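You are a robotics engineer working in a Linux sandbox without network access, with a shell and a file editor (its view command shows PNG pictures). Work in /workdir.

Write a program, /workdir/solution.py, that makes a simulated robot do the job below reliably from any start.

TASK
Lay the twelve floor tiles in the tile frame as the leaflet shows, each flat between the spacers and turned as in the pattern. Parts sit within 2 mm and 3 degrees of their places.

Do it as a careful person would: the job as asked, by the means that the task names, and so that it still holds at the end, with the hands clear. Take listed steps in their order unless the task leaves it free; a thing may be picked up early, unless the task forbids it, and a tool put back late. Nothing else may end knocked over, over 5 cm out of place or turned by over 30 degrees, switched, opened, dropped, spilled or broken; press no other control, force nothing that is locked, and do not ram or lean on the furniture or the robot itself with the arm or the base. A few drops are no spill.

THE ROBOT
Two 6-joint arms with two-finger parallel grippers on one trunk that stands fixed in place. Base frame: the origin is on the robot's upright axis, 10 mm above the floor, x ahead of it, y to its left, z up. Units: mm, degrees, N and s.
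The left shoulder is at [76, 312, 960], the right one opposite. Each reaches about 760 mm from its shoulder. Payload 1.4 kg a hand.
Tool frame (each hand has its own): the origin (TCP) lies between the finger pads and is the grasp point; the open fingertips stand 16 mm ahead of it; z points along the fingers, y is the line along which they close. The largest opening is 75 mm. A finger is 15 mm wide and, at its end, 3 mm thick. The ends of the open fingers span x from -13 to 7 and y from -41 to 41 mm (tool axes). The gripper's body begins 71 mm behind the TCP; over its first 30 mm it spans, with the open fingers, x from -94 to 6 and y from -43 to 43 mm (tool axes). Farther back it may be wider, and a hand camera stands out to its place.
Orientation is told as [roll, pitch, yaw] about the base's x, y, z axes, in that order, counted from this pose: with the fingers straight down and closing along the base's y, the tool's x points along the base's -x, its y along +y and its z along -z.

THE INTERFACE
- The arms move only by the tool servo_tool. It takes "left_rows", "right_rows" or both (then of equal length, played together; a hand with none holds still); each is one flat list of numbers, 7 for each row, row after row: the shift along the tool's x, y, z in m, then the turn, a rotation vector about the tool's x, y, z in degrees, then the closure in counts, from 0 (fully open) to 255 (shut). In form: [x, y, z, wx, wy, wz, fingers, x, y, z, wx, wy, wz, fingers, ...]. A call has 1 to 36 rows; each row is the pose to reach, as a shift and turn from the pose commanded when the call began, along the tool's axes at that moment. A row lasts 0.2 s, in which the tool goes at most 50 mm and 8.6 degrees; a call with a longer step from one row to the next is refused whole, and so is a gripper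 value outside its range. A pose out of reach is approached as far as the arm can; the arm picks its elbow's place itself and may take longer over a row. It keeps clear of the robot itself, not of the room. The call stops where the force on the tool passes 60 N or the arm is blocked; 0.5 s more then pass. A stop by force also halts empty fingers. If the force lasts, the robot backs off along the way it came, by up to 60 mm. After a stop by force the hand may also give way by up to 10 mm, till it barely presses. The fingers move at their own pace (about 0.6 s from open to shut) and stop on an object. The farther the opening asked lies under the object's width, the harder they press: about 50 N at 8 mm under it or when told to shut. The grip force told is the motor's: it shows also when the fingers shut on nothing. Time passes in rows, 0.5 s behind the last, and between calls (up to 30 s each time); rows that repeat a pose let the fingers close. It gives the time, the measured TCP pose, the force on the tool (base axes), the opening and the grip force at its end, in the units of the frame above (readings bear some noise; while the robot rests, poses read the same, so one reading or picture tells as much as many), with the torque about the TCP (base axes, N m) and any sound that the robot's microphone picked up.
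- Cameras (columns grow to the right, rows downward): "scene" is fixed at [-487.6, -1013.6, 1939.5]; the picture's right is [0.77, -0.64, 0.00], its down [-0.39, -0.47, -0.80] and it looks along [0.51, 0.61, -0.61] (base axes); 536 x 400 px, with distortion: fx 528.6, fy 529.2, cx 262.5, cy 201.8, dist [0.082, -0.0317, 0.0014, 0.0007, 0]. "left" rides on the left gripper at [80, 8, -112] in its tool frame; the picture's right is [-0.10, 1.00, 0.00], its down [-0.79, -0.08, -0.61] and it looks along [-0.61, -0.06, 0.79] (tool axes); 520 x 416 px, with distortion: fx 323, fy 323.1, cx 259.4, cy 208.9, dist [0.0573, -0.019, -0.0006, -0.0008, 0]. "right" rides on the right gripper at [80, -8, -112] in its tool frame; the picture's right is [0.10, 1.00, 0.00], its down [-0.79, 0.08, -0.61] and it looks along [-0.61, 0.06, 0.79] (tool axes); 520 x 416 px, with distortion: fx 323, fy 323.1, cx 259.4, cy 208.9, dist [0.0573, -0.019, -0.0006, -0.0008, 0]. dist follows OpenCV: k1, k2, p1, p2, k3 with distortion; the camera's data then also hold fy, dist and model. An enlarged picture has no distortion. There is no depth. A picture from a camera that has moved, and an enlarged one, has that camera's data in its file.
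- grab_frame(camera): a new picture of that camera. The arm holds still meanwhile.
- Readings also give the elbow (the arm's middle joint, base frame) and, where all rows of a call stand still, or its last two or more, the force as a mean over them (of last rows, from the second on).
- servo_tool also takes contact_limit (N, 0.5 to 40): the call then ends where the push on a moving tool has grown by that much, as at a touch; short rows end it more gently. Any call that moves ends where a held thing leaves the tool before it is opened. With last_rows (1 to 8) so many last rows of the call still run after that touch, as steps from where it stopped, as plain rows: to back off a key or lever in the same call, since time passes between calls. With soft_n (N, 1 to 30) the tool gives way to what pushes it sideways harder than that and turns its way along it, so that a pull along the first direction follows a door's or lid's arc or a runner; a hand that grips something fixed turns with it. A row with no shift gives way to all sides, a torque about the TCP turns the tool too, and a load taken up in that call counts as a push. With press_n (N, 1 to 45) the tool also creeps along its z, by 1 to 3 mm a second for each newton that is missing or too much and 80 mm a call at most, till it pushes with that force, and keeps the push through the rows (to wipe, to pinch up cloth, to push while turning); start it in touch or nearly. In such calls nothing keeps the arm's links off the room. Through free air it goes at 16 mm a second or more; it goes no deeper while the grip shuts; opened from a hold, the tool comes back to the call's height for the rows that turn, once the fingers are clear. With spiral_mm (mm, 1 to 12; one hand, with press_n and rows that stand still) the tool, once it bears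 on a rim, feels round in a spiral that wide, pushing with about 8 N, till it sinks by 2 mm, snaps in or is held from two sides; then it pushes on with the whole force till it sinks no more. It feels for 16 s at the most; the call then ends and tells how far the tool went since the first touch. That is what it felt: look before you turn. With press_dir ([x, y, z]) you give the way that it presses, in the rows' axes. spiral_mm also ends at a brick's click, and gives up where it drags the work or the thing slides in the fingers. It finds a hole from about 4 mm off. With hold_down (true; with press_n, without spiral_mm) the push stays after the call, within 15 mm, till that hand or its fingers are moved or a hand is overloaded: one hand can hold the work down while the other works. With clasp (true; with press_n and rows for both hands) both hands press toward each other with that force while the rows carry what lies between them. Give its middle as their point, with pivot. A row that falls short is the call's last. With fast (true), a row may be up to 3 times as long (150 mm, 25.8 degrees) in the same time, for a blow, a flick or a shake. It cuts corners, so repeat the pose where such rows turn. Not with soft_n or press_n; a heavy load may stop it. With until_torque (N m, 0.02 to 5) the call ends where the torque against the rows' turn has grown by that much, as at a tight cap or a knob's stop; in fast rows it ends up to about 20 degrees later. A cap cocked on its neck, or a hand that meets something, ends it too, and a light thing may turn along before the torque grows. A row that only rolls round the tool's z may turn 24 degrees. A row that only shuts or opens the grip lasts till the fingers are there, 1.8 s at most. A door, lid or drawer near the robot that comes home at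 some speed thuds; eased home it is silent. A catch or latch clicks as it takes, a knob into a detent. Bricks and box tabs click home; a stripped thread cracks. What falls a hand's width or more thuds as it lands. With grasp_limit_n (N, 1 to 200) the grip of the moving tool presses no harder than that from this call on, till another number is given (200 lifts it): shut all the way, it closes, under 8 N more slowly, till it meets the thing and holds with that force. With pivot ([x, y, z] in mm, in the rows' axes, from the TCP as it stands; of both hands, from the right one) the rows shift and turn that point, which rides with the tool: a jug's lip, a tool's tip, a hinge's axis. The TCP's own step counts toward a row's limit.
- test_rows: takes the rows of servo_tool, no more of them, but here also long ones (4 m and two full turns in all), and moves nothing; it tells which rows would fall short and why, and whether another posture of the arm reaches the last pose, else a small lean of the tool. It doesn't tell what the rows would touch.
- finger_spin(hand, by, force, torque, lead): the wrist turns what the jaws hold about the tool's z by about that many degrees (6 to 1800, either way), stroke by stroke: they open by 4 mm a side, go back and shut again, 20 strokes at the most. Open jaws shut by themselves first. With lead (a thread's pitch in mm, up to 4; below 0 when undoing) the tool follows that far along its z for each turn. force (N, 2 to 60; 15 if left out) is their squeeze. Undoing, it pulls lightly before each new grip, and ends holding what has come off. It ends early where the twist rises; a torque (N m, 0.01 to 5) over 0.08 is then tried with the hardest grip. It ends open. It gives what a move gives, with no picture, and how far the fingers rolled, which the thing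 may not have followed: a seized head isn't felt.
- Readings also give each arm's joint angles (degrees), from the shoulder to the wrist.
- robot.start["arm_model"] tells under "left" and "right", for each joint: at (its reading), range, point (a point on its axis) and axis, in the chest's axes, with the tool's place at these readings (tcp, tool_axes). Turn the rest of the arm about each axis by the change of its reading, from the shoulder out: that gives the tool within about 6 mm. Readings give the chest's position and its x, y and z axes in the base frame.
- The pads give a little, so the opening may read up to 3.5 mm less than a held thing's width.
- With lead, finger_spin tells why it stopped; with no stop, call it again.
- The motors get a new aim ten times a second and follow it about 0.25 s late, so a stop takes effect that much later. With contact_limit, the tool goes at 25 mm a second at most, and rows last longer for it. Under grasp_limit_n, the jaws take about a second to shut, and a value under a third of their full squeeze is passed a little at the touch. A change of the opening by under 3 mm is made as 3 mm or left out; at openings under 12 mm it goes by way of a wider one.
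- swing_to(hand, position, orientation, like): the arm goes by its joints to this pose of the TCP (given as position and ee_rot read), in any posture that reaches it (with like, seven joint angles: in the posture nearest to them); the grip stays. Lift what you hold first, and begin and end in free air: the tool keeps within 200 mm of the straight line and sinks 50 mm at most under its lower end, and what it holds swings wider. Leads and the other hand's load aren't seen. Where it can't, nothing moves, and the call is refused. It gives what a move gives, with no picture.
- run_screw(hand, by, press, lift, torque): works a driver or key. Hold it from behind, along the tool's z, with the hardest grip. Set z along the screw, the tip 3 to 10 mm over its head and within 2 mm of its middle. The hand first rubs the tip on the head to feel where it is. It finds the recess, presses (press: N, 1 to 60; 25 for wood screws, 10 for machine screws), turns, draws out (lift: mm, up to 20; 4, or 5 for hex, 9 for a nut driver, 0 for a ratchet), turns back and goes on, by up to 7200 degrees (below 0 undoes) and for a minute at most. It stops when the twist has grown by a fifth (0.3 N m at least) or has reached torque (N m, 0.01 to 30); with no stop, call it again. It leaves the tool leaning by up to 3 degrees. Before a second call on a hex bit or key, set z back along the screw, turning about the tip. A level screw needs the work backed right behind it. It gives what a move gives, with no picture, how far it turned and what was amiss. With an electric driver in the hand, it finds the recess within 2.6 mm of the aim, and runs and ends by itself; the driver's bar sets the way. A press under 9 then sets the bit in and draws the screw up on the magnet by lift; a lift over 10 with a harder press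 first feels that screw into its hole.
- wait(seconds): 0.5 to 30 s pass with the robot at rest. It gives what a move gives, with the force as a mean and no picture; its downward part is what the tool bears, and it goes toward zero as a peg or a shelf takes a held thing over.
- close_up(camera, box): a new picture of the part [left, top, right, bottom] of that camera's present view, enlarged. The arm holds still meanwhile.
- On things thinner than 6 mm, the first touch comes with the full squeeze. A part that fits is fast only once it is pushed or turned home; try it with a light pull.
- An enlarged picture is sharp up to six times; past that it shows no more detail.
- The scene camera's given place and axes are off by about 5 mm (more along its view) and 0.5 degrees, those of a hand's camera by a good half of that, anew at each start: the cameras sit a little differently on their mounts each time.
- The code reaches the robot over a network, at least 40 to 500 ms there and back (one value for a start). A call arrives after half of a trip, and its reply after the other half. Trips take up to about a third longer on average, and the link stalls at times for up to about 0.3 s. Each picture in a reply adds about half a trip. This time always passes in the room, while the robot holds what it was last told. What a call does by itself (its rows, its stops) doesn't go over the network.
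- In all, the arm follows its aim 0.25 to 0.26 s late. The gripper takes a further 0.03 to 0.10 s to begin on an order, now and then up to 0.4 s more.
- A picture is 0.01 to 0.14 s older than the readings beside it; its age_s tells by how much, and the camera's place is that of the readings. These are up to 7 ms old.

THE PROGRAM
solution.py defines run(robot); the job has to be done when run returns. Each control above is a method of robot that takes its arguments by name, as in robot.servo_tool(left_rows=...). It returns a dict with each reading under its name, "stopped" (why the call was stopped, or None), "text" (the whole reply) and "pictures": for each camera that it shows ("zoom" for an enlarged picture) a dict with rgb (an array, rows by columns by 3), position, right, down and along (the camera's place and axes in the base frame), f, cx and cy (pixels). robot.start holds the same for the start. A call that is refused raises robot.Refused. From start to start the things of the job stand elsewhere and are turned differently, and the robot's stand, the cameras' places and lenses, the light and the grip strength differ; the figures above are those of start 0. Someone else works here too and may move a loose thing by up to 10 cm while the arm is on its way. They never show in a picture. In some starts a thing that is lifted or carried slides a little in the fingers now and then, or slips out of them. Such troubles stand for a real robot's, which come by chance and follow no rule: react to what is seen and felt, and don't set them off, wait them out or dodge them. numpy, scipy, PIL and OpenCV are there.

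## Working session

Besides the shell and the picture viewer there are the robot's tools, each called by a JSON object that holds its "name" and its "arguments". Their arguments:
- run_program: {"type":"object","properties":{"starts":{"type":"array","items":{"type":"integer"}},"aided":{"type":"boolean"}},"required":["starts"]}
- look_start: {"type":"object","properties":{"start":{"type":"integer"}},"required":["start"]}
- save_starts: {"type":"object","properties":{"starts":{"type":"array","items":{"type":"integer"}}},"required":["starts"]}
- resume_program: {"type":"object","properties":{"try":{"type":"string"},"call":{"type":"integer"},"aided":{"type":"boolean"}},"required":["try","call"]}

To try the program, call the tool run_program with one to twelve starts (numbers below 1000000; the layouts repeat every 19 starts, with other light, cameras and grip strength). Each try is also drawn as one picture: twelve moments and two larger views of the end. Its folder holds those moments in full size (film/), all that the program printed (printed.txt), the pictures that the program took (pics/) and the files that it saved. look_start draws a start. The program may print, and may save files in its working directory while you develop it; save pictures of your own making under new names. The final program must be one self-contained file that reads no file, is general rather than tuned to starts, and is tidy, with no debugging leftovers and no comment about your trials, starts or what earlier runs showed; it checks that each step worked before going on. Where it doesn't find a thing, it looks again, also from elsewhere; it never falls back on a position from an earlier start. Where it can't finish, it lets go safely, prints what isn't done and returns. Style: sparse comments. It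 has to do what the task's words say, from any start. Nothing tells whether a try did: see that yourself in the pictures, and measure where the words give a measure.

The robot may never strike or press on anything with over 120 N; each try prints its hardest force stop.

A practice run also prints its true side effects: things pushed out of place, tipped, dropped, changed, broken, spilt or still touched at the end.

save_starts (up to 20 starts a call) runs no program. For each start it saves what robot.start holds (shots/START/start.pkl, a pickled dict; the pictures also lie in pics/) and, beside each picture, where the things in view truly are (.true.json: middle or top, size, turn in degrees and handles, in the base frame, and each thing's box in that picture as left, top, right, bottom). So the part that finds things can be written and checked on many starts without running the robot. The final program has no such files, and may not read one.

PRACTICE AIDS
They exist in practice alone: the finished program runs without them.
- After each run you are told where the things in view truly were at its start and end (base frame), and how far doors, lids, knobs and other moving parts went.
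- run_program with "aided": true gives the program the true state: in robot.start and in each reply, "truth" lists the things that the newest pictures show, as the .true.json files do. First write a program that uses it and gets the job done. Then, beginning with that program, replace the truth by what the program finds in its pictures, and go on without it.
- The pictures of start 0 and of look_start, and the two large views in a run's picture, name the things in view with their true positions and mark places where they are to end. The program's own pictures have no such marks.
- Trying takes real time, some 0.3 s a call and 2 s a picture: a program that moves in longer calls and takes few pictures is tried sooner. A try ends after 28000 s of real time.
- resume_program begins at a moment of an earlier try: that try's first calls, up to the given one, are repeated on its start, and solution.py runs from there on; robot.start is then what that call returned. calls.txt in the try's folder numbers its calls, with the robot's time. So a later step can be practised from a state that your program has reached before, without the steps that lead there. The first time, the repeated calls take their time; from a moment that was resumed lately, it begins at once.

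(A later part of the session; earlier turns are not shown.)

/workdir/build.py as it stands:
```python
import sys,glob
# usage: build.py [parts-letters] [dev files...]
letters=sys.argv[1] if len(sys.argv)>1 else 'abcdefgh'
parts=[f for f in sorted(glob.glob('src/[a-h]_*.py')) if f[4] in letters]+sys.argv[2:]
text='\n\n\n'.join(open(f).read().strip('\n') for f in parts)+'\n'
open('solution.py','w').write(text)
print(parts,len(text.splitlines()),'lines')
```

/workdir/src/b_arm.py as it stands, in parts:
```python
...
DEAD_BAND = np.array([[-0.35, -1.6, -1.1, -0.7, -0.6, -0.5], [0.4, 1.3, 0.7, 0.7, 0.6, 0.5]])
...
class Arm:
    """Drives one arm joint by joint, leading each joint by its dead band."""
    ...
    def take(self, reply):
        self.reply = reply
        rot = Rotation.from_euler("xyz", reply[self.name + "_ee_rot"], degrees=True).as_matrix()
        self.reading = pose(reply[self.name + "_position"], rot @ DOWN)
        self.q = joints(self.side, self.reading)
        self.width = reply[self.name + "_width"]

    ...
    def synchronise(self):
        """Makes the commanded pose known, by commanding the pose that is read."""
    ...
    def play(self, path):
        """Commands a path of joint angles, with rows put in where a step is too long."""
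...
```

```bash
cd /workdir && cat > dev/band.py <<'EOF'
np.set_printoptions(precision=2,suppress=True,floatmode='fixed')
def run(robot):
    a=Arm.__new__(Arm); a.robot,a.name,a.side=robot,'left',1; a.closure=255; a.lead=DEAD_BAND.copy(); a.take(robot.start); a.aim=a.q
    print(robot.start['text'][:700])
    for rep in range(2):
        q0=a.q.copy(); a0=a.aim.copy()
        for k in np.arange(1.2,6,.4):
            a.play([a0-np.eye(6)[1]*k]*3); print(round(k,1),a.q-q0,a.reply['left_force'])
            if a.q[1]<q0[1]-.8: break
        a.synchronise(); print('sync')
EOF
python3 build.py abcdefg dev/band.py
```

```text
['src/a_geom.py', 'src/b_arm.py', 'src/c_shapes.py', 'src/d_vision.py', 'src/e_bench.py', 'src/f_plan.py', 'src/g_job.py', 'dev/band.py'] 1294 lines
```

{"name": "resume_program", "arguments": {"try": "017_start6", "call": 246}}

```text
start 6: the program ran to its end; ended at 610 s after 15 calls; force stops 0; side effects: ht tile4 is still touched; picture: runs/020_start6/film.png
truly, at the start (base frame, mm): tile frame middle [559.0, 44.0, 751.0], turned 91.0 degrees; red corner tile middle [579.0, -300.0, 760.0], turned 156.0 degrees; blue border tile middle [534.0, 342.0, 760.0], turned 161.0 degrees; blue border tile middle [545.0, -378.0, 760.0], turned 167.0 degrees; red corner tile middle [521.0, 425.0, 760.0], turned 25.0 degrees; blue border tile middle [511.0, 243.0, 760.0], turned -94.0 degrees; yellow centre tile middle [523.0, -457.0, 760.0], turned -17.0 degrees; yellow centre tile middle [600.0, 318.0, 760.0], turned -5.0 degrees; blue border tile middle [488.0, -277.0, 760.0], turned 77.0 degrees; red corner tile middle [444.0, -435.0, 760.0], turned -106.0 degrees; blue border tile middle [607.0, 399.0, 760.0], turned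 176.0 degrees; blue border tile middle [466.0, -356.0, 760.0], turned -17.0 degrees; red corner tile middle [593.0, 236.0, 760.0], turned -5.0 degrees; second tile board middle [505.0, -367.0, 746.0], turned -105.0 degrees; first tile board middle [559.0, 321.0, 746.0], turned -95.0 degrees
truly, at the end (base frame, mm): tile frame middle [559.0, 44.0, 751.0], turned 91.0 degrees; red corner tile middle [614.0, -35.0, 763.0], turned -178.0 degrees; blue border tile middle [534.0, 342.0, 760.0], turned 161.0 degrees; blue border tile middle [545.0, -378.0, 760.0], turned 167.0 degrees; red corner tile middle [521.0, 425.0, 760.0], turned 25.0 degrees; blue border tile middle [612.0, 20.0, 784.0], turned -89.0 degrees; yellow centre tile middle [523.0, -457.0, 760.0], turned -17.0 degrees; yellow centre tile middle [600.0, 318.0, 760.0], turned -5.0 degrees; blue border tile middle [488.0, -277.0, 760.0], turned 77.0 degrees; red corner tile middle [444.0, -435.0, 760.0], turned -106.0 degrees; blue border tile middle [607.0, 399.0, 760.0], turned 176.0 degrees; blue border tile middle [466.0, -356.0, 760.0], turned -17.0 degrees; red corner tile middle [593.0, 236.0, 760.0], turned -5.0 degrees; tile leaflet middle [835.0, -27.0, 873.0], turned -100.0 degrees; first tile board middle [559.0, 321.0, 746.0], turned -95.0 degrees; second tile board middle [505.0, -367.0, 746.0], turned -105.0 degrees
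time_s: 588.9
left_position: [609.0, 7.8, 800.0]
left_ee_rot: [-4.9, -42.6, 6.0]
left_force: [3.5, -2.8, -3.1]
left_moment: [-0.03, 0.05, -0.06]
left_width: 48.4
left_gripper_force: 50.1
left_joint angles: [31.4, 64.6, 0.0, 53.7, 23.0, 110.0, 28.5]
left_elbow: [280.9, 165.1, 1073.1]
right_position: [266.7, -475.0, 969.4]
right_ee_rot: [-0.9, -1.5, 1.6]
right_force: [2.9, -1.0, 0.0]
right_moment: [-0.01, 0.04, 0.01]
right_width: 74.9
right_gripper_force: 0.0
right_joint angles: [-34.8, 5.6, 0.0, 100.9, 71.8, 89.8, -36.5]
right_elbow: [97.9, -326.2, 1223.0]
left joints allow a turn about the tool's z of: [150.0, -90.0]
chest position: [0.1, -0.1, 959.9]
chest axes: [[1.0, 0.0, 0.0], [0.0, 1.0,
1.2 [ 0.04  0.02 -0.19  0.17 -0.02 -0.03] [2.5, -2.0, -5.0]
1.6 [ 0.05 -0.00 -0.23  0.22 -0.03 -0.04] [1.4, -1.4, -4.5]
2.0 [ 0.05 -0.14 -0.04  0.05 -0.01 -0.02] [3.5, -1.8, -5.2]
2.4 [ 0.04 -0.77 -0.18  0.18 -0.02 -0.05] [5.8, -4.0, -4.5]
2.8 [ 0.02 -0.75 -0.24  0.36 -0.03 -0.06] [0.5, 0.5, -5.0]
3.2 [ 0.01 -1.34  0.06  0.16  0.01 -0.04] [4.1, -1.9, -5.5]
sync
1.2 [-0.07 -0.03 -0.08  0.51  0.04  0.07] [3.6, -1.7, -2.1]
1.6 [-0.05 -0.17  0.18  0.40  0.06 -0.01] [-0.5, 0.7, -3.3]
2.0 [ 0.03 -0.12 -0.04  0.67  0.02  0.04] [0.9, 0.1, -3.3]
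2.4 [-0.05 -0.22  0.12  0.60  0.00  0.02] [6.9, -4.0, -3.1]
2.8 [ 0.01 -0.26  0.12  0.56  0.08  0.02] [9.8, -7.0, -4.1]
3.2 [ 0.04 -0.26 -0.16  0.81  0.04  0.06] [8.5, -6.0, -4.1]
3.6 [-0.06 -0.97 -0.01  0.67  0.13  0.05] [9.2, -6.9, -3.7]
sync
```

```bash
cd /workdir && grep -c "pick False" runs/017*/trace.txt | tr '\n' ' '; grep -h "seated" runs/017*/trace.txt | grep False | tr -s ' ' | cut -c1-150; python3 - <<'EOF'
import re,glob,numpy as np
np.set_printoptions(precision=2,suppress=True,linewidth=200)
A=[[float(x) for x in re.findall(r'-?\d+\.?\d*',l[l.index('(['):])] for f in glob.glob('runs/017*/trace.txt') for l in open(f) if 'seated' in l and 'True' in l]
print(len(A)); print(np.percentile(A,[0,3,50,97,100],axis=0))
EOF
grep -B3 -A3 "not reached" runs/017_start6/trace.txt | tr -s ' ' | cut -c1-150;  grep -B2 -A8 "!! left arm: stopped" runs/017_start0/trace.txt | grep -v REPLY| tr -s ' ' | cut -c1-130
```

```text
runs/017_start0/trace.txt:1 runs/017_start11/trace.txt:0 runs/017_start13/trace.txt:1 runs/017_start3/trace.txt:0 runs/017_start4/trace.txt:0 runs/017_start6/trace.txt:0 [ 169] -> seated cell00 False ([-0.42 1.48 0.74 -0.48 -0.01 -0.11], [ 0.03 0.73 0.09 -0.02 -0.01 0.06], 0.88, 0.70, 103)
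[ 680] -> seated cell32 False ([ 0.95 1.50 -0.33 0.10 0.24 -0.06], [ 1.01 1.61 -0.03 0.00 0.00 0.07], 0.94, 0.94, 82)
[2344] -> seated cell21 False ([-0.63 -0.82 -0.30 3.20 -0.26 -0.18], [-0.48 -0.78 -0.03 0.01 0.00 0.29], 0.94, 0.78, 104)
[2359] -> seated cell22 False ([-0.40 -1.01 0.64 1.44 0.29 -0.15], [-0.67 -0.92 0.02 0.00 0.02 0.18], 0.78, 0.69, 117)
144
[[ -1.33  -1.11  -1.66  -0.85  -2.13  -0.81  -0.95  -0.99  -0.09  -0.1   -0.03  -0.65   0.81   0.71  76.  ]
 [ -0.87  -0.93  -1.27  -0.64  -0.68  -0.61  -0.81  -0.74  -0.06  -0.06  -0.01  -0.43   0.84   0.74  80.  ]
 [  0.12   0.27   0.12  -0.05   0.21  -0.06   0.21   0.26   0.02   0.     0.01   0.02   0.96   0.92 101.5 ]
 [  1.49   1.37   1.13   1.29   0.98   0.4    1.41   1.08   0.1    0.02   0.04   0.54   0.99   1.   127.  ]
 [  2.31   1.96   1.51   2.84   1.31   1.05   1.72   1.29   0.15   0.02   0.06   1.16   1.     1.   136.  ]]
[2654] -> settle calls=10 2.74
[2656] learn left False [-2.24 -1.21 -0.08 0.21 0.22 0.06]
[2656] -> sight_cell off [ 1.66 1.08 10.05 -0.80 -1.48 0.22] tips -7.6
[2661] !! left arm: the pose was not reached
[2661] set_down L <[356.00 -88.00 751.11] y90.0 t0.0>
[2667] -> settle calls=1 0.67
[2673] fill cell10
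[ 436] -> pick True w=48.2 f=49.9 calls=17
[ 438] !! left arm: stopped in row 13 (left hand): the held thing left the tool; the commanded pose is now the measured one
[ 445] -> sight_tiles 2 found, 7 loose
[ 445] fill cell11
[ 445] -> plan (yellow<[361.87 6.20 753.21] y24.4 t3.1> 0.95, (L, 0, 0), None)
[ 445] pick yellow<[361.87 6.20 753.21] y24.4 t3.1> 0.95 (L, 0, 0)
[ 447] -> sight_tiles 2 found, 7 loose
[ 449] -> settle calls=0 0.87
[ 450] -> settle calls=0 0.85
[ 454] -> pick True w=48.2 f=50.5 calls=9
--
[1014] -> pick True w=48.0 f=49.5 calls=12
[1016] !! left arm: stopped in row 13 (left hand): the held thing left the tool; the commanded pose is now the measured one
[1020] fill cell22
[1020] -> plan (blue<[ 440.75 -198.05 761.91] y-91.9 t1.0> 0.94, (R, 0, 0), <[338.00 -4.00 745.62] y0.0 t0.0>)
[1020] pick blue<[ 440.75 -198.05 761.91] y-91.9 t1.0> 0.94 (R, 0, 0)
[1026] -> sight_tiles 1 found, 3 loose
[1026] -> pick False w=75.0 f=0.0 calls=6
[1026] fill cell22
[1026] -> plan (blue<[ 452.95 -280.02 755.89] y-91.6 t0.4> 0.98, (R, 0, 0), <[338.00 -4.00 745.62] y0.0 t0.0>)
[1026] pick blue<[ 452.95 -280.02 755.89] y-91.6 t0.4> 0.98 (R, 0, 0)
```

```bash
cd /workdir && wc -l src/*.py dev/trace.py && cat build.py && cat src/a_geom.py src/b_arm.py
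```

```text
  118 src/a_geom.py
  208 src/b_arm.py
  155 src/c_shapes.py
  236 src/d_vision.py
  135 src/e_bench.py
   57 src/f_plan.py
  362 src/g_job.py
   12 src/t_kin.py
   86 dev/trace.py
 1369 total
import sys,glob
# usage: build.py [parts-letters] [dev files...]
letters=sys.argv[1] if len(sys.argv)>1 else 'abcdefgh'
parts=[f for f in sorted(glob.glob('src/[a-h]_*.py')) if f[4] in letters]+sys.argv[2:]
text='\n\n\n'.join(open(f).read().strip('\n') for f in parts)+'\n'
open('solution.py','w').write(text)
print(parts,len(text.splitlines()),'lines')
"""Lays twelve floor tiles in their frame, row by row, guided by the hand cameras."""
import contextlib
import itertools

import cv2
import numpy as np
from numpy.linalg import inv, norm
from scipy.ndimage import gaussian_filter1d
from scipy.spatial.transform import Rotation

RAD = np.pi / 180


# ---------------------------------------------------------------- poses

def rx(a):
    c, s = np.cos(a * RAD), np.sin(a * RAD)
    return np.array([[1, 0, 0], [0, c, -s], [0, s, c]])


def ry(a):
    c, s = np.cos(a * RAD), np.sin(a * RAD)
    return np.array([[c, 0, s], [0, 1, 0], [-s, 0, c]])


def rz(a):
    c, s = np.cos(a * RAD), np.sin(a * RAD)
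    return np.array([[c, -s, 0], [s, c, 0], [0, 0, 1]])


def pose(p=(0, 0, 0), rot=np.eye(3)):
    T = np.eye(4)
    T[:3, :3], T[:3, 3] = rot, p
    return T


def rotvec(rot):
    return Rotation.from_matrix(rot).as_rotvec(degrees=True)


def turn(v):
    return Rotation.from_rotvec(v, degrees=True).as_matrix()


def moved(T, v):
    """T shifted by v[:3] and turned about its own origin by v[3:], both in outer axes."""
    return pose(T[:3, 3] + v[:3], turn(v[3:]) @ T[:3, :3])


def gap(A, B):
    """The step v with moved(B, v) == A."""
    return np.r_[A[:3, 3] - B[:3, 3], rotvec(A[:3, :3] @ B[:3, :3].T)]


def apart(A, B):
    return norm(A[:2, 3] - B[:2, 3])


def raised(T, dz):
    return pose(T[:3, 3] + (0, 0, dz), T[:3, :3])


def apply(T, points):
    return np.asarray(points, float) @ T[:3, :3].T + T[:3, 3]


def yaw_of(T):
    return np.arctan2(T[1, 0] - T[0, 1], T[0, 0] + T[1, 1]) / RAD


def tilt_of(T):
    return np.arccos(np.clip(T[2, 2], -1, 1)) / RAD


def wrap(a, period=360):
    return (a + period / 2) % period - period / 2


# ---------------------------------------------------------------- the arms

DOWN = np.diag([-1.0, 1, -1])
SIDES = {"left": 1, "right": -1}
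UPPER, FORE, FORE_BEND, WRIST = 264.0, 252.24, 13.76, 74.0
WRIST_TO_TCP = np.array([44.0, 0, 166.3])


def facing(yaw, lean=0.0):
    return rz(yaw) @ ry(-lean) @ DOWN


def forward(side, q):
    lean = 180 - q[1] - q[2] - q[3]
    angles = np.array([q[1], q[1] + q[2] - FORE_BEND, 180 - lean]) * RAD
    links = np.array([UPPER, FORE, WRIST])
    rot = rz(q[0]) @ ry(-lean) @ rx(q[4]) @ rz(q[5]) @ DOWN
    wrist = rz(q[0]) @ (20 + links @ np.sin(angles), 0, links @ np.cos(angles))
    return pose(wrist + (60, 300 * side, 960) + rot @ WRIST_TO_TCP, rot)


def joints(side, T):
    """Joint angles for a tool pose; the elbow angle is least where the arm is stretched."""
    w = T[:3, 3] - T[:3, :3] @ WRIST_TO_TCP - (60, 300 * side, 960)
    az = np.arctan2(w[1], w[0]) / RAD
    rot = rz(-az) @ T[:3, :3] @ DOWN
    lean = np.arctan2(-rot[0, 2], rot[2, 2]) / RAD
    r = np.hypot(w[0], w[1]) - 20 - WRIST * np.sin(lean * RAD)
    z = w[2] + WRIST * np.cos(lean * RAD)
    bend = np.arccos(np.clip((r * r + z * z - UPPER ** 2 - FORE ** 2) / (2 * UPPER * FORE), -1, 1))
    shoulder = (np.arctan2(r, z) - np.arctan2(FORE * np.sin(bend), UPPER + FORE * np.cos(bend))) / RAD
    elbow = bend / RAD + FORE_BEND
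    return np.array([az, shoulder, elbow, 180 - lean - shoulder - elbow,
                     np.arcsin(-rot[1, 2]) / RAD, np.arctan2(rot[1, 0], rot[1, 1]) / RAD])


def jacobian(side, q, point=np.eye(4)):
    T = forward(side, q) @ point
    return np.array([gap(forward(side, q + d) @ point, T) for d in np.eye(6) * 0.01]).T * 100

LOWEST = np.array([-100.0, -35, 38, -88, -88, -118])
HIGHEST = np.array([100.0, 95, 160, 88, 88, 118])
DEAD_BAND = np.array([[-0.35, -1.6, -1.1, -0.7, -0.6, -0.5], [0.4, 1.3, 0.7, 0.7, 0.6, 0.5]])
STICK = np.array([0.25, 0.25, 0.35, 0.4, 0.35, 0.4])
SCATTER = np.array([0.05, 0.08, 0.16, 0.09, 0.06, 0.08])
JOINT_SETS = [list(c) for n in range(1, 7) for c in itertools.combinations(range(6), n)]
FULL_OPENING = 75.0
HAND_CORNERS = [(100, 0, -112)] + [(x, y, -85) for x in (-94, 6) for y in (-60, 60)]
BODY_FRONT, BODY_TOP = 180, 930


class Setback(Exception):
    """A step went wrong; the work goes on after a fresh look."""


class Arm:
    """Drives one arm joint by joint, leading each joint by its dead band."""

    def __init__(self, robot, name):
        self.robot, self.name, self.side = robot, name, SIDES[name]
        self.offsets, self.flange = np.zeros(6), np.eye(4)
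        self.gains, self.parked, self.calibrated = [], False, False
        self.lead = DEAD_BAND.copy()
        self.closure = 0
        self.take(robot.start)
        self.aim = self.q
        self.mount = inv(self.reading) @ camera_pose(robot.start["pictures"][name])
        self.camera = self.mount
        self.synchronise()

    def take(self, reply):
        self.reply = reply
        rot = Rotation.from_euler("xyz", reply[self.name + "_ee_rot"], degrees=True).as_matrix()
        self.reading = pose(reply[self.name + "_position"], rot @ DOWN)
        self.q = joints(self.side, self.reading)
        self.width = reply[self.name + "_width"]

    @property
    def tool(self):
        return forward(self.side, self.q + self.offsets) @ self.flange

    @property
    def holding(self):
        return self.closure == 255 and 2 * HALF - 6 < self.width < 2 * HALF + 3

    def solve(self, T):
        return joints(self.side, T @ inv(self.flange)) - self.offsets

    def margin(self, T):
        """Degrees to the nearest joint limit; 4 mm of room to the robot's body count as one."""
        q, (x, _, z) = self.solve(T), apply(T, HAND_CORNERS).T
        return min(*(q - LOWEST), *(HIGHEST - q), *np.maximum(x - BODY_FRONT, z - BODY_TOP) / 4)

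    def synchronise(self):
        """Makes the commanded pose known, by commanding the pose that is read."""
        self.aim = self.q
        try:
            self.take(self.robot.swing_to(
                hand=self.name, position=list(self.reply[self.name + "_position"]),
                orientation=list(self.reply[self.name + "_ee_rot"]),
                like=list(self.reply[self.name + "_joint angles"])))
        except self.robot.Refused:
            pass

    def play(self, path):
        """Commands a path of joint angles, with rows put in where a step is too long."""
        path = list(path)
        while path:
            base, rows = inv(forward(self.side, self.aim)), []
            while path and len(rows) < 7 * 22:
                step = gap(forward(self.side, path[0]), forward(self.side, self.aim))
                parts = np.ceil(max(norm(step[:3]) / 42, norm(step[3:]) / 7.8))
                self.aim = path.pop(0) if parts <= 1 else self.aim + (path[0] - self.aim) / parts
                row = base @ forward(self.side, self.aim)
                rows += [*(row[:3, 3] / 1000), *rotvec(row[:3, :3]), self.closure]
            try:
                self.take(self.robot.servo_tool(**{self.name + "_rows": [float(v) for v in rows]}))
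                trouble = self.reply["stopped"] or abs(self.aim - self.q).max() > 8 and "the pose was not reached"
            except self.robot.Refused as refusal:
                trouble = refusal
            if trouble or "as far as the arm can" in self.reply["text"]:
                self.synchronise()
            if trouble:
                raise Setback(f"{self.name} arm: {trouble}")

    def lead_for(self, way):
        return np.select([way < 0, way > 0], self.lead, self.lead.mean(0))

    def finish(self, path, goal, way):
        """Plays the path, lets the joints rest in mid band, and learns from those that were led."""
        self.play(path + [goal + self.lead.mean(0)])
        for j in np.flatnonzero(way):
            self.lead[int(way[j] > 0), j] += 0.4 * np.clip(goal[j] - self.q[j], -0.5, 0.5)
        self.lead = np.clip(self.lead, DEAD_BAND - 1, DEAD_BAND + 1)

    def go(self, *stations, pace=25):
        """Straight runs of the TCP through the stations; the wrist turns by way of its joints."""
        start, line = self.q, [self.q]
        self.parked = False
        for T in stations:
            here, goal = line[-1], np.clip(self.solve(T), LOWEST, HIGHEST)
            a, b = (forward(self.side, q)[:3, 3] for q in (here, goal))
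            n = int(max(norm(b - a) / pace, norm((goal - here)[[0, 5]], 1) / 5,
                        norm(gap(*(forward(self.side, q) for q in (here, goal)))[3:]) / 5)) + 2
            for s in np.arange(1, n + 1) / n:
                s -= 0.08 * np.sin(2 * np.pi * s)
                rot = forward(self.side, here + s * (goal - here))[:3, :3]
                line.append(np.clip(joints(self.side, pose(a + s * (b - a), rot)), LOWEST, HIGHEST))
        steps = np.diff(line, axis=0)
        way, path = np.zeros(6), []
        for q, step in zip(line[1:], steps):
            way = np.where(abs(step) > 0.02, np.sign(step), way)
            if not path:
                path.append(start + 0.8 * self.lead_for(way) + 0.2 * self.lead.mean(0))
            path.append(q + self.lead_for(way))
        self.finish(path + path[-1:] * 3, line[-1], way * (steps[-4:].sum(0) * way > 0.5))

    def shift(self, change):
        """Turns the joints by small angles; a step too small to break free takes a run-up."""
        way, start = np.sign(change), self.q
        short = (way != 0) & (abs(change) < STICK)
        path = []
        if short.any():
            path = [start - short * way * STICK + self.lead_for(-way * short)] * 2
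            start = start - short * way * STICK
        goal = self.q + change
        path += [start + s * (goal - start) + self.lead_for(way) for s in (0, 0.5, 1, 1, 1, 1)]
        self.finish(path, goal, way)

    def misfit(self, target, limits, point, slide=0):
        """The error of a point of the tool and its Jacobian, both in units of the limits.

        With slide, the sideways error counts where the shoulder alone would lower the point to
        that many mm below the target.
        """
        J = jacobian(self.side, self.q + self.offsets, self.flange @ point)
        error, weigh = gap(target, self.tool @ point), np.eye(6)
        if slide:
            weigh[:2, 2] = -J[:2, 1] / J[2, 1]
            error[:2] -= weigh[:2, 2] * slide
        error = weigh @ error / limits
        worst = max(norm(error[:2]), abs(error[2]), norm(error[3:5]), abs(error[5]))
        return worst, error, weigh @ J / np.c_[limits]

    def settle(self, target, limits, point=np.eye(4), slide=0, tries=10):
        """Corrects again and again, each time by those joints that promise the least error."""
        for attempt in range(tries):
            worst, error, J = self.misfit(target, limits, point, slide)
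            if worst < 1 + 0.03 * attempt:
                return
            options = []
            for chosen in JOINT_SETS:
                change = np.zeros(6)
                change[chosen] = np.linalg.lstsq(J[:, chosen], error, rcond=None)[0]
                left = norm(error - J @ change) ** 2 + norm(J[:, chosen] * SCATTER[chosen]) ** 2
                options.append((left, tuple(change)))
            self.shift(np.clip(min(options)[1], -3, 3))

    def sink(self, depth):
        """Lowers (or lifts) the tool by the shoulder alone, which keeps it on a known arc."""
        rate = jacobian(self.side, self.q + self.offsets)[2, 1]
        goal = self.q - np.eye(6)[1] * depth / rate
        lead = self.lead_for(np.sign(goal - self.q))
        path = [self.q + s * (goal - self.q) + lead for s in (0, 0.25, 0.5, 0.75, 1, 1, 1)]
        self.finish(path, goal, np.zeros(6))

    def grip(self, opening):
        self.closure = int(round(np.clip(3.4 * (FULL_OPENING - opening), 0, 255)))
        self.play([self.q + self.lead.mean(0)] * 5)

    def snap(self, box):
        return self.robot.close_up(camera=self.name, box=[float(v) for v in box])["pictures"]["zoom"]

    def look(self):
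        picture = self.snap(WIDE)
        self.gains.append(white_balance(picture))
        return View(picture, self.tool, self.camera, self.width, np.median(self.gains, axis=0))

    def enlarge(self, view, T):
        """A closer view of the tile at T in the present wide view."""
        pixels = view.project(apply(T, TILE_CORNERS))[0]
        size = np.array(WIDE[2:])
        half = size * min(((np.ptp(pixels, axis=0) + 24) / size).max() * 0.58, 0.5)
        middle = np.clip((pixels.min(0) + pixels.max(0)) / 2, half, size - half)
        picture = self.snap(np.clip(np.r_[middle - half, middle + half], 0, np.r_[size, size]))
        return View(picture, view.tool, self.camera, self.width, np.median(self.gains, axis=0))

    def measure(self, view, colour, T, blockers=()):
        """Fits a tile in the wide view, and then more finely in a closer one."""
        tile = fit_tile(view, colour, T, blockers)
        if not tile.sure:
            tile = next((t for t in find_tiles(view, T, 24) if t.colour == colour), tile)
        finer = fit_tile(self.enlarge(view, tile.pose), colour, tile.pose, blockers)
        return finer if finer.match > tile.match - 0.15 else tile

    def viewpoint(self, point, distance, swing=0, leans=(0, 10, 20, 30, 40)):
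        """A pose within reach that shows the point clear of the fingers, or None."""
        bearing = np.arctan2(point[1] - 300 * self.side, point[0] - 60) / RAD
        for lean in leans:
            rot = facing(bearing + swing, lean)
            T = pose(point - rot @ (distance * ry(-24)[:, 2] + self.camera[:3, 3]), rot)
            if self.margin(T) > 3 and T[0, 3] > 200 and T[2, 3] > point[2] + 70:
                return T


def camera_pose(picture):
    u, _, v = np.linalg.svd(np.array([picture["right"], picture["down"], picture["along"]]).T)
    return pose(picture["position"], u @ v)
```

```bash
cd /workdir && cat src/c_shapes.py src/d_vision.py
```

```text
# ---------------------------------------------------------------- shapes
# A tile's origin is the middle of its top, with x toward the middle of the pattern.
# The frame's origin is the middle of the rim's top, with x along the long rows.

HALF, THICK, PITCH, ROUNDING, DECAL = 24.5, 16.0, 53.0, 0.56, 0.1
RIM_OUT, RIM_IN = (125.9, 99.4), (104.95, 78.45)
RIM_HEIGHT, BED, SPACER_TOP, SEATED_TOP = 21.0, -5.65, -1.0, 10.0
COLOURS = ("red", "blue", "yellow")
CHANNELS = {"white": lambda c: c.min(-1), "light": lambda c: c.mean(-1), "lit": lambda c: c[..., 0],
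            "green": lambda c: c[..., 1], "red": lambda c: c @ (1, -1, 0), "blue": lambda c: c @ (-1, 0, 1),
            "yellow": lambda c: c @ (1, 0, -1),
            "same": lambda c: -norm((c - c[:, -3:].mean(1, keepdims=True)) @ (np.eye(3) - 0.2), axis=-1)}
BLOOM = np.array([0.25, 0.25, 0.25, 0, 0, 0, 0, 0])
ALWAYS = (0, 0, 0, -1)


def line(a, b, toward, channel, n, shown=ALWAYS, also=ALWAYS, rounding=0):
    """Edge points: place, tangent, the side where the channel is higher, the channel, the radius
    by which the edge is rounded, and two planes beyond which the camera must be to see it."""
    a, b = np.array(a, float), np.array(b, float)
    return [np.r_[a + (b - a) * (k + 0.5) / n, (b - a) / norm(b - a), toward, list(CHANNELS).index(channel), rounding,
                  shown, also] for k in range(n)]


def arc(centre, radius, first, last, outward, channel, n):
    return [line((*centre, DECAL) + r @ (radius, -1, 0), (*centre, DECAL) + r @ (radius, 1, 0), outward * r[:, 0],
                 channel, 1)[0] for r in map(rz, np.linspace(first, last, n))]


def is_mark(colour, x, y):
    if colour == "red":
        r = np.hypot(x - 24.6, y - 24.6)
        return (r < 12.03) | (r > 28.56) & (r < 38.45)
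    if colour == "blue":
        return (abs(y) < (x - 6.76) * 0.774) | (x < -3.76) & (x > -13.8)
    return abs(y) < (x + 17.64) * 0.4886


def is_bright(colour, x, y):
    if colour == "yellow":
        return ~is_mark(colour, x, y) | (np.hypot(x - HALF, y) < 8.4)
    return is_mark(colour, x, y)


def brightness(colour, rgb):
    return CHANNELS["lit" if colour == "yellow" else "white"](rgb)


def mark_edges(colour):
    if colour == "red":
        return (arc((24.62, 24.62), 12.03, 198, 252, -1, "white", 8)
                + arc((24.62, 24.62), 28.56, 189, 261, 1, "white", 20)
                + arc((24.62, 24.62), 38.45, 187, 263, -1, "white", 26))
    if colour == "blue":
        edges = (line((-3.76, -23, DECAL), (-3.76, 23, DECAL), (-1, 0, 0), "white", 20)
                 + line((-13.8, -23, DECAL), (-13.8, 23, DECAL), (1, 0, 0), "white", 20))
        for s in (-1, 1):
            edges += line((22.66, s * 12.32, DECAL), (8.72, s * 1.54, DECAL), (1, -s, 0), "white", 12)
        return edges
    edges = arc((24.36, 0), 8.35, 115, 245, -1, "light", 12)
    for s in (-1, 1):
        edges += line((21.3, s * 19.01, DECAL), (-14.6, s * 1.47, DECAL), (-0.5, s, 0), "lit", 22)
    return edges


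def tile_edges(colour, with_foot):
    edges, h, top, foot = mark_edges(colour), 24.42 - ROUNDING, -ROUNDING, ROUNDING - 15.92
    for side in map(rz, (0, 90, 180, 270)):
        out = side[:, 0]
        far = line(side @ (h, -22, top), side @ (h, 22, top), side @ (-1, 0, -1), "same", 18, (*-out, -HALF),
                   rounding=ROUNDING)
        edges += [e for e in far if not any(is_mark(colour, *(e[:2] + d * e[3:5])) for d in (-2, 2))]
        if colour != "yellow":
            near = line(side @ (24.54, -24, DECAL), side @ (24.54, 24, DECAL), -out, "white", 32, (*out, 32))
            edges += [e for e in near if all(is_mark(colour, *(e[:2] + d * e[3:5])) for d in (-1.5, 1.5))]
        if with_foot:
            edges += line(side @ (h, -22, foot), side @ (h, 22, foot), side @ (-1, 0, 1), colour, 14, (*out, 2 * HALF),
                          rounding=ROUNDING)
        for s in (-1, 1):
            edges += line(side @ (h, s * h, -1.5), side @ (h, s * h, -14), side @ (0, -s, 0), colour, 14,
                          (*out, 2 * HALF), (*-s * side[:, 1], -HALF), ROUNDING)[:14 if with_foot else 7]
    return np.array(edges)


def frame_edges():
    edges = []
    for k, side in enumerate(map(rz, (0, 90, 180, 270))):
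        for size, z, toward, channel, beyond in ((RIM_OUT, 0, -1, "yellow", -1), (RIM_OUT, -4.5, -1, "yellow", 1),
                                                 (RIM_IN, 0, 1, "yellow", 1), (RIM_IN, BED, -1, "white", -1)):
            r = 0.75 * (z == 0)
            x, y = size[k % 2] + toward * r, size[1 - k % 2] - 3
            edges += line(side @ (x, -y, z - r), side @ (x, y, z - r), side @ (toward, 0, 0), channel, 50,
                          (*beyond * side[:, 0], beyond * x), rounding=r)
        across, along = ((4, 3), (3, 4))[k % 2]
        for i, j in itertools.product(range(1, across), range(along)):
            x, y = (i - across / 2) * PITCH - 1.14, (j - (along - 1) / 2) * PITCH
            edges += line(side @ (x, y - 19, -2.52), side @ (x, y + 19, -2.52), side @ (-1, 0, -1),
                          "light", 9, (*-side[:, 0], -x), rounding=2.22)
    return np.array(edges)


def finger_edges(opening):
    edges = []
    for s, (a, b, toward, n) in itertools.product((-1, 1), FINGER_OUTLINE):
        a, b = ((x, s * (y + opening / 2), z) for x, y, z in (a, b))
        edges += line(a, b, np.multiply(toward, (1, s, 1)), "green", n)
    return np.array(edges)


def tile_template(colour, yaw):
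    """A tile's top in 2 mm cells: its extent, and its brightness with mean 0 and norm 1."""
    x, y = np.tensordot(rz(-yaw)[:2, :2], np.mgrid[-49:50, -49:50] * 2 / 3, 1)
    extent, bright = (cv2.resize(a.astype(np.float32), (33, 33), interpolation=cv2.INTER_AREA)
                      for a in (np.maximum(abs(x), abs(y)) < HALF - 2, is_bright(colour, x, y)))
    pattern = bright - np.average(bright, weights=extent)
    return extent, extent * pattern / np.sqrt((extent * pattern ** 2).sum())


def frame_template(yaw, cell):
    reach = int(180 / cell)
    x, y = abs(np.tensordot(rz(-yaw)[:2, :2], np.mgrid[-reach:reach + 1, -reach:reach + 1] * cell, 1))
    off = abs(np.maximum(x - RIM_IN[0], y - RIM_IN[1]) - 10.4)
    return np.select([off < 10, off < 12, off < 22], [1.0, 0, -1.0]).astype(np.float32)


TILE_EDGES = {c: tile_edges(c, False) for c in COLOURS}
HELD_EDGES = {c: tile_edges(c, True) for c in COLOURS}
FRAME_EDGES = frame_edges()
FINGER_OUTLINE = [((4.5, 0, 16), (-4, 0, 16), (0, -1, 0), 14),
                  ((-9, 0, 11.2), (-19, 0, -2.1), (0, -1, 0), 8),
                  ((7, 3.09, 14), (7, 5.57, 0), (0, 1, 0), 14),
                  ((6.97, 0.4, 16), (6.68, 1.4, 16), (1, 0, 1), 3)]


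def outline(x, y, n):
    t = np.linspace(-1, 1, n)
    return np.array([p for a in t for s in (-1, 1) for p in ((a * x, s * y, 0), (s * x, a * y, 0))])


TILE_CORNERS = list(itertools.product((-HALF, HALF), (-HALF, HALF), (-THICK, 0)))
TILE_TOP = np.mgrid[-23:24:2, -23:24:2, 0:1].reshape(3, -1).T
TILE_OUTLINE, RIM_OUTLINE = outline(HALF, HALF, 15), outline(*RIM_OUT, 40)


class Cell:
    """A place in the pattern: every tile turns its x side (a red one its x-y corner) inward."""

    def __init__(self, column, row):
        x, y = (column - 1.5) * PITCH, (row - 1) * PITCH
        at_end, outer = column in (0, 3), row != 1
        self.column, self.row = column, row
        self.colour = "red" if at_end and outer else "blue" if at_end or outer else "yellow"
        inward = np.arctan2(-np.sign(y), -np.sign(x) * (at_end or not outer)) / RAD
        self.pose = pose((x, y, SEATED_TOP), rz(inward - 45 * (self.colour == "red")))
        self.laid, self.checked = None, False
# ---------------------------------------------------------------- seeing

WIDE, TIPS = (0, 0, 520, 416), (130, 110, 390, 318)
RIGID, TILE_DOUBT = np.full(6, 1e-3), np.array([4, 4, 8, 10, 10, 6])
JOLTS = np.random.default_rng(0).normal(size=(90, 6))


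def white_balance(picture):
    """Colour gains that turn the gripper's body, low in a wide picture, to its true grey."""
    grey = np.median(picture["rgb"][365:400, 170:350].reshape(-1, 3), axis=0) / (1, 1, 1.05) + 2
    return grey.mean() / grey


class View:
    """One undistorted picture from a hand camera, with the gripper masked out."""

    def __init__(self, picture, tool, camera, opening, gain):
        self.f, self.centre = picture["f"], np.array([picture["cx"], picture["cy"]]) - 0.5
        self.tool, self.pose = tool, tool @ camera
        self.rgb = np.asarray(picture["rgb"], np.float32) * gain.astype(np.float32)
        self.free = np.ones(self.rgb.shape[:2], np.uint8)
        hulls = [itertools.product((-96, 9), (-80, 80), (-100, -54))]
        for s in (-1, 1):
            hulls += [[(x, s * (opening / 2 + y), z) for x, ys, z in part for y in ys] for part in (
                ((8, (-1, 4), 17), (-8, (-1, 4), 17), (11, (-1, 8), -4), (-29, (-1, 8), -4)),
                ((11, (-1, 8), -4), (-29, (-1, 8), -4), (12, (-1, 30), -56), (-80, (-1, 30), -56)))]
        for hull in hulls:
            pixels = self.project(apply(tool, list(hull)))[0]
            cv2.fillConvexPoly(self.free, cv2.convexHull(np.round(pixels).astype(np.int32)), 0)
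        self.free = cv2.erode(self.free, np.ones((3, 3)), borderValue=0)

    def project(self, points):
        local = (points - self.pose[:3, 3]) @ self.pose[:3, :3]
        return self.centre + self.f * local[..., :2] / np.maximum(local[..., 2:], 8), local

    def sample(self, image, pixels, **how):
        u, v = np.moveaxis(pixels.astype(np.float32), -1, 0)
        return cv2.remap(image, u, v, how.pop("way", cv2.INTER_LINEAR), **how)

    def shows(self, points, blockers=()):
        pixels, local = self.project(points)
        clear = (self.sample(self.free, pixels[None], way=cv2.INTER_NEAREST)[0] > 0) & (local[:, 2] > 30)
        box = np.array([[-HALF - 1, -HALF - 1, -THICK], [HALF + 1, HALF + 1, 0.7]])[:, None]
        for T in blockers:
            eye = apply(inv(T), self.pose[:3, 3])
            hits = (box - eye) / (apply(inv(T), points) - eye + 1e-9)
            enter, leave = hits.min(0).max(1), hits.max(0).min(1)
            clear &= (enter > leave) | (enter > 1)
        return clear

    def find_edges(self, edges, T, reach, blockers=()):
        """Seeks each visible edge point across its edge; gives the points, the pixels found,
        the normals and how many points should show."""
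        eye = apply(inv(T), self.pose[:3, 3])
        edges = edges[(edges[:, 11:].reshape(-1, 2, 4) @ (*eye, -1) > 0).all(1)]
        edges = edges[self.shows(apply(T, edges[:, :3]), blockers)]
        if not len(edges):
            return np.zeros((0, 3)), np.zeros((0, 2)), np.zeros((0, 2)), 0
        pixels, along, across = (self.project(apply(T, edges[:, :3] + 0.1 * d))[0]
                                 for d in (0, edges[:, 3:6], edges[:, 6:9]))
        along = (along - pixels) / norm(along - pixels, axis=1, keepdims=True)
        normal = along[:, ::-1] * (1, -1)
        normal *= np.sign(((across - pixels) * normal).sum(1, keepdims=True))
        depth = np.maximum(self.project(apply(T, edges[:, :3]))[1][:, 2], 30)
        outset = edges[:, 10] * self.f / depth + BLOOM[edges[:, 9].astype(int)]
        steps = np.arange(-np.ceil(reach) - 3, np.ceil(reach) + 3.1, 0.5)
        grid = pixels[:, None] + (steps - outset[:, None])[..., None] * normal[:, None]
        colours = sum(self.sample(self.rgb, grid + aside * along[:, None], borderMode=cv2.BORDER_REPLICATE)
                      for aside in (-1, 0, 1)) / 3
        profile = np.zeros(grid.shape[:2])
        for c, channel in enumerate(CHANNELS.values()):
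            profile[edges[:, 9] == c] = channel(colours[edges[:, 9] == c])
        slope = 2 * gaussian_filter1d(profile, 1.8, axis=1, order=1)
        peak = (slope >= np.roll(slope, 1, 1)) & (slope >= np.roll(slope, -1, 1))
        k = (slope * peak / (1 + (2 * steps / reach) ** 2))[:, 6:-6].argmax(1) + 6
        a, b, c = (slope[np.arange(len(k)), k + d] for d in (-1, 0, 1))
        shift = steps[k] + 0.25 * (a - c) / np.minimum(a - 2 * b + c, -1e-6)
        good = (b > 2.5) & (b >= a) & (b >= c)
        return edges[good, :3], (pixels + shift[:, None] * normal)[good], normal[good], len(edges)

    def likeness(self, colour, T, blockers=()):
        """The correlation of a tile's pattern at T with the picture."""
        points = TILE_TOP[self.shows(apply(T, TILE_TOP), blockers)]
        if len(points) < 0.4 * len(TILE_TOP):
            return 0
        seen = brightness(colour, self.sample(self.rgb, self.project(apply(T, points))[0][None])[0])
        seen, due = (a - a.mean() for a in (seen, is_bright(colour, *points.T[:2])))
        return seen @ due / (norm(seen) * norm(due) + 1e-9)

    def plan(self, T, half, cell):
        """The picture as seen from straight above the xy plane of T, and where it is valid."""
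        grid = np.mgrid[-half:half + 1, -half:half + 1, 0:1][..., 0].transpose(1, 2, 0) * cell
        pixels, local = self.project(apply(T, grid))
        valid = (self.sample(self.free, pixels, way=cv2.INTER_NEAREST) > 0) & (local[..., 2] > 30)
        valid &= local[..., 2] < 650
        return self.sample(cv2.GaussianBlur(self.rgb, (0, 0), 0.7), pixels), valid


class Part:
    """A shape that rides on a body, with some play; after a fit, it tells how well it matched."""

    def __init__(self, edges, T=np.eye(4), play=RIGID, solid=False):
        self.edges, self.start, self.pose, self.play, self.solid = edges, T, T, np.array(play, float), solid
        self.matched = self.due = 0


def fit(view, T, doubt, parts, reaches, blockers=()):
    """Fits a body and its parts to the picture's edges; gives the body's pose."""
    start, scale = T, view.f / max(norm(T[:3, 3] - view.pose[:3, 3]), 140)
    stiffness = np.concatenate([doubt] + [p.play for p in parts]) ** -2.0
    for reach in reaches:
        reach = max(2, reach * scale)
        found = [view.find_edges(p.edges, T @ p.pose, reach,
                                 [*blockers, *(T @ o.pose for o in parts if o.solid and o is not p)])
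                 for p in parts]
        for _ in range(4):
            pairs = [(start, T)] + [(p.start, p.pose) for p in parts]
            H = np.diag(stiffness)
            pull = stiffness * np.concatenate([gap(inv(now) @ was, np.eye(4)) for was, now in pairs])
            for k, (part, (points, pixels, normal, due)) in enumerate(zip(parts, found)):
                at, local = view.project(apply(T @ part.pose, points))
                miss = ((pixels - at) * normal).sum(1)
                slope = np.c_[normal, -(normal * local[:, :2]).sum(1) / local[:, 2]] * view.f / local[:, 2:]
                slope = slope @ view.pose[:3, :3].T @ T[:3, :3]
                own = slope @ part.pose[:3, :3]
                J = np.c_[slope, np.cross(apply(part.pose, points), slope) * RAD, own, np.cross(points, own) * RAD]
                weight = 2 / (1 + (miss / max(0.4, reach / 5)) ** 2)
                index = np.r_[0:6, 6 * k + 6:6 * k + 12]
                H[np.ix_(index, index)] += J.T * weight @ J
                pull[index] += J.T * weight @ miss
                part.matched, part.due = (1 / (1 + (miss / max(0.8, scale / 5)) ** 4)).sum(), due
            step = np.linalg.solve(H, pull).reshape(-1, 6)
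            T = T @ moved(np.eye(4), step[0])
            for part, v in zip(parts, step[1:]):
                part.pose = part.pose @ moved(np.eye(4), v)
    return T


class Tile:
    def __init__(self, colour, T, match=0):
        self.colour, self.pose, self.match = colour, T, match
        self.sure = match > 0.63


def fit_tile(view, colour, T, blockers=()):
    """Fits a tile near T, starting anew from jolted poses while the match is middling."""
    best = Tile(colour, T)
    for k, jolt in enumerate(JOLTS):
        start = (T, best.pose)[k % 2] @ moved(np.eye(4), jolt * TILE_DOUBT) if k > 2 else T
        part, reaches = Part(TILE_EDGES[colour]), (7, 5, 4, 3, 1.5, 0.9, 0.7, 0.7)[(5, 2, 0)[k % 3]:]
        found = fit(view, start, TILE_DOUBT, [part], reaches, blockers)
        match = part.matched / max(part.due, 60) * view.likeness(colour, found, blockers)
        if match > best.match:
            best = Tile(colour, found, match)
        if best.match > 0.91 - 0.006 * k or k > 1 and best.match < min(0.25 + 0.015 * k, 0.7):
            return best


TEMPLATE_YAWS = np.arange(0, 360, 7.5)
TEMPLATES = {c: [tile_template(c, yaw) for yaw in TEMPLATE_YAWS] for c in COLOURS}


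def guess_tiles(view, plane, radius):
    """Places near the plane's origin that look like a tile's top, as (score, colour, pose)."""
    half = int(radius / 2) + 16
    rgb, valid = view.plan(plane, half, 2)
    valid, guesses = valid.astype(np.float32), []
    for colour in COLOURS:
        image, scores = brightness(colour, rgb) * valid, []
        for extent, pattern in TEMPLATES[colour]:
            area, total, squares, match, bias = (cv2.matchTemplate(a, b, cv2.TM_CCORR) for a, b in (
                (valid, extent), (image, extent), (image ** 2, extent), (image, pattern), (valid, pattern)))
            mean = total / np.maximum(area, 1)
            scores.append((match - mean * bias) / np.sqrt(np.maximum(squares - mean * total, 0) + 2e4))
        scores = np.array(scores)
        best = scores.max(0)
        for i, j in zip(*np.nonzero((best > 0.6) & (best == cv2.dilate(best, np.ones((7, 7)))))):
            spot = pose(2.0 * np.array([i + 16 - half, j + 16 - half, 0]), rz(TEMPLATE_YAWS[scores[:, i, j].argmax()]))
            guesses.append((best[i, j], colour, plane @ spot))
    return guesses


def find_tiles(view, plane, radius, known=()):
    """Tiles whose tops lie about in the plane, within the radius of its origin."""
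    guesses = guess_tiles(view, plane, radius) + [(0.7, t.colour, t.pose) for t in known if apart(t.pose, plane) < radius]
    tiles = []
    for _, colour, T in sorted(guesses, key=lambda g: -g[0])[:30]:
        if all(norm(T[:3, 3] - t.pose[:3, 3]) > 30 for t in tiles):
            tile = fit_tile(view, colour, T, [t.pose for t in tiles])
            if tile.match > 0.73 and abs((inv(plane) @ tile.pose)[2, 3]) < 28:
                tiles.append(tile)
    return tiles


def guess_frame(view, plane, radius):
    """The score and pose of the rim's best match near the plane's origin, and the best pose across it."""
    half = int(radius / 4) + 45
    rgb, valid = view.plan(plane, half, 4)
    r, g, b = np.moveaxis(rgb / (rgb.max(-1, keepdims=True) + 8), -1, 0)
    hue = (g - b) / np.maximum(r - b, 0.05)
    brown = np.clip((r - b - 0.2) / 0.35, 0, 1) * np.exp(-((hue - 0.42) / 0.3) ** 4)
    image = np.where(valid, brown - 0.4, 0).astype(np.float32)
    matches = []
    for yaw in range(0, 180, 3):
        template = frame_template(yaw, 4)
        _, score, _, (j, i) = cv2.minMaxLoc(cv2.matchTemplate(image, template, cv2.TM_CCORR))
        spot = pose(4.0 * np.array([i + 45 - half, j + 45 - half, 0]), rz(yaw))
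        matches.append((score / (template > 0).sum(), yaw, plane @ spot))
    score, yaw, best = max(matches)
    return score, [best, max(m for m in matches if abs(wrap(m[1] - yaw, 180)) > 80)[2]]


def fit_camera(pictures, mount):
    """The camera's place on the gripper, from pictures of the fingertips at known openings."""
    views = [View(p, np.eye(4), mount, opening, np.ones(3)) for p, opening in pictures]
    edges = [finger_edges(opening) for _, opening in pictures]
    shifts = np.mgrid[-7:7.1:0.35, -7:7.1:0.35, -6:7:2].reshape(3, -1).T @ mount[:3, :3].T
    score = 0
    for view, e in zip(views, edges):
        view.free[:] = 1
        blurred = cv2.GaussianBlur(view.rgb[..., 1], (0, 0), 1)
        outer, inner = (view.sample(blurred, view.project(e[:, :3] + d * e[:, 6:9] + shifts[:, None])[0])
                        for d in (0.6, -0.6))
        score += np.tanh((outer - inner) / 15).sum(1)
    shift = shifts[score.argmax()]
    for reach in (5, 4, 3, 2, 2, 2):
        H, pull, matched = np.eye(3) / 25, -shift / 25, 0
        for view, e in zip(views, edges):
            points, pixels, normal, _ = view.find_edges(e, pose(shift), reach)
            at, local = view.project(points + shift)
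            miss = ((pixels - at) * normal).sum(1)
            J = np.c_[normal, -(normal * local[:, :2]).sum(1) / local[:, 2]] * view.f / local[:, 2:] @ mount[:3, :3].T
            weight = 1 / (1 + (miss / (reach / 4)) ** 2)
            H, pull, matched = H + J.T * weight @ J, pull + J.T * weight @ miss, matched + (abs(miss) < 1).sum()
        shift = shift + np.linalg.solve(H, pull)
    return pose(-shift) @ mount, matched / sum(map(len, edges))
```

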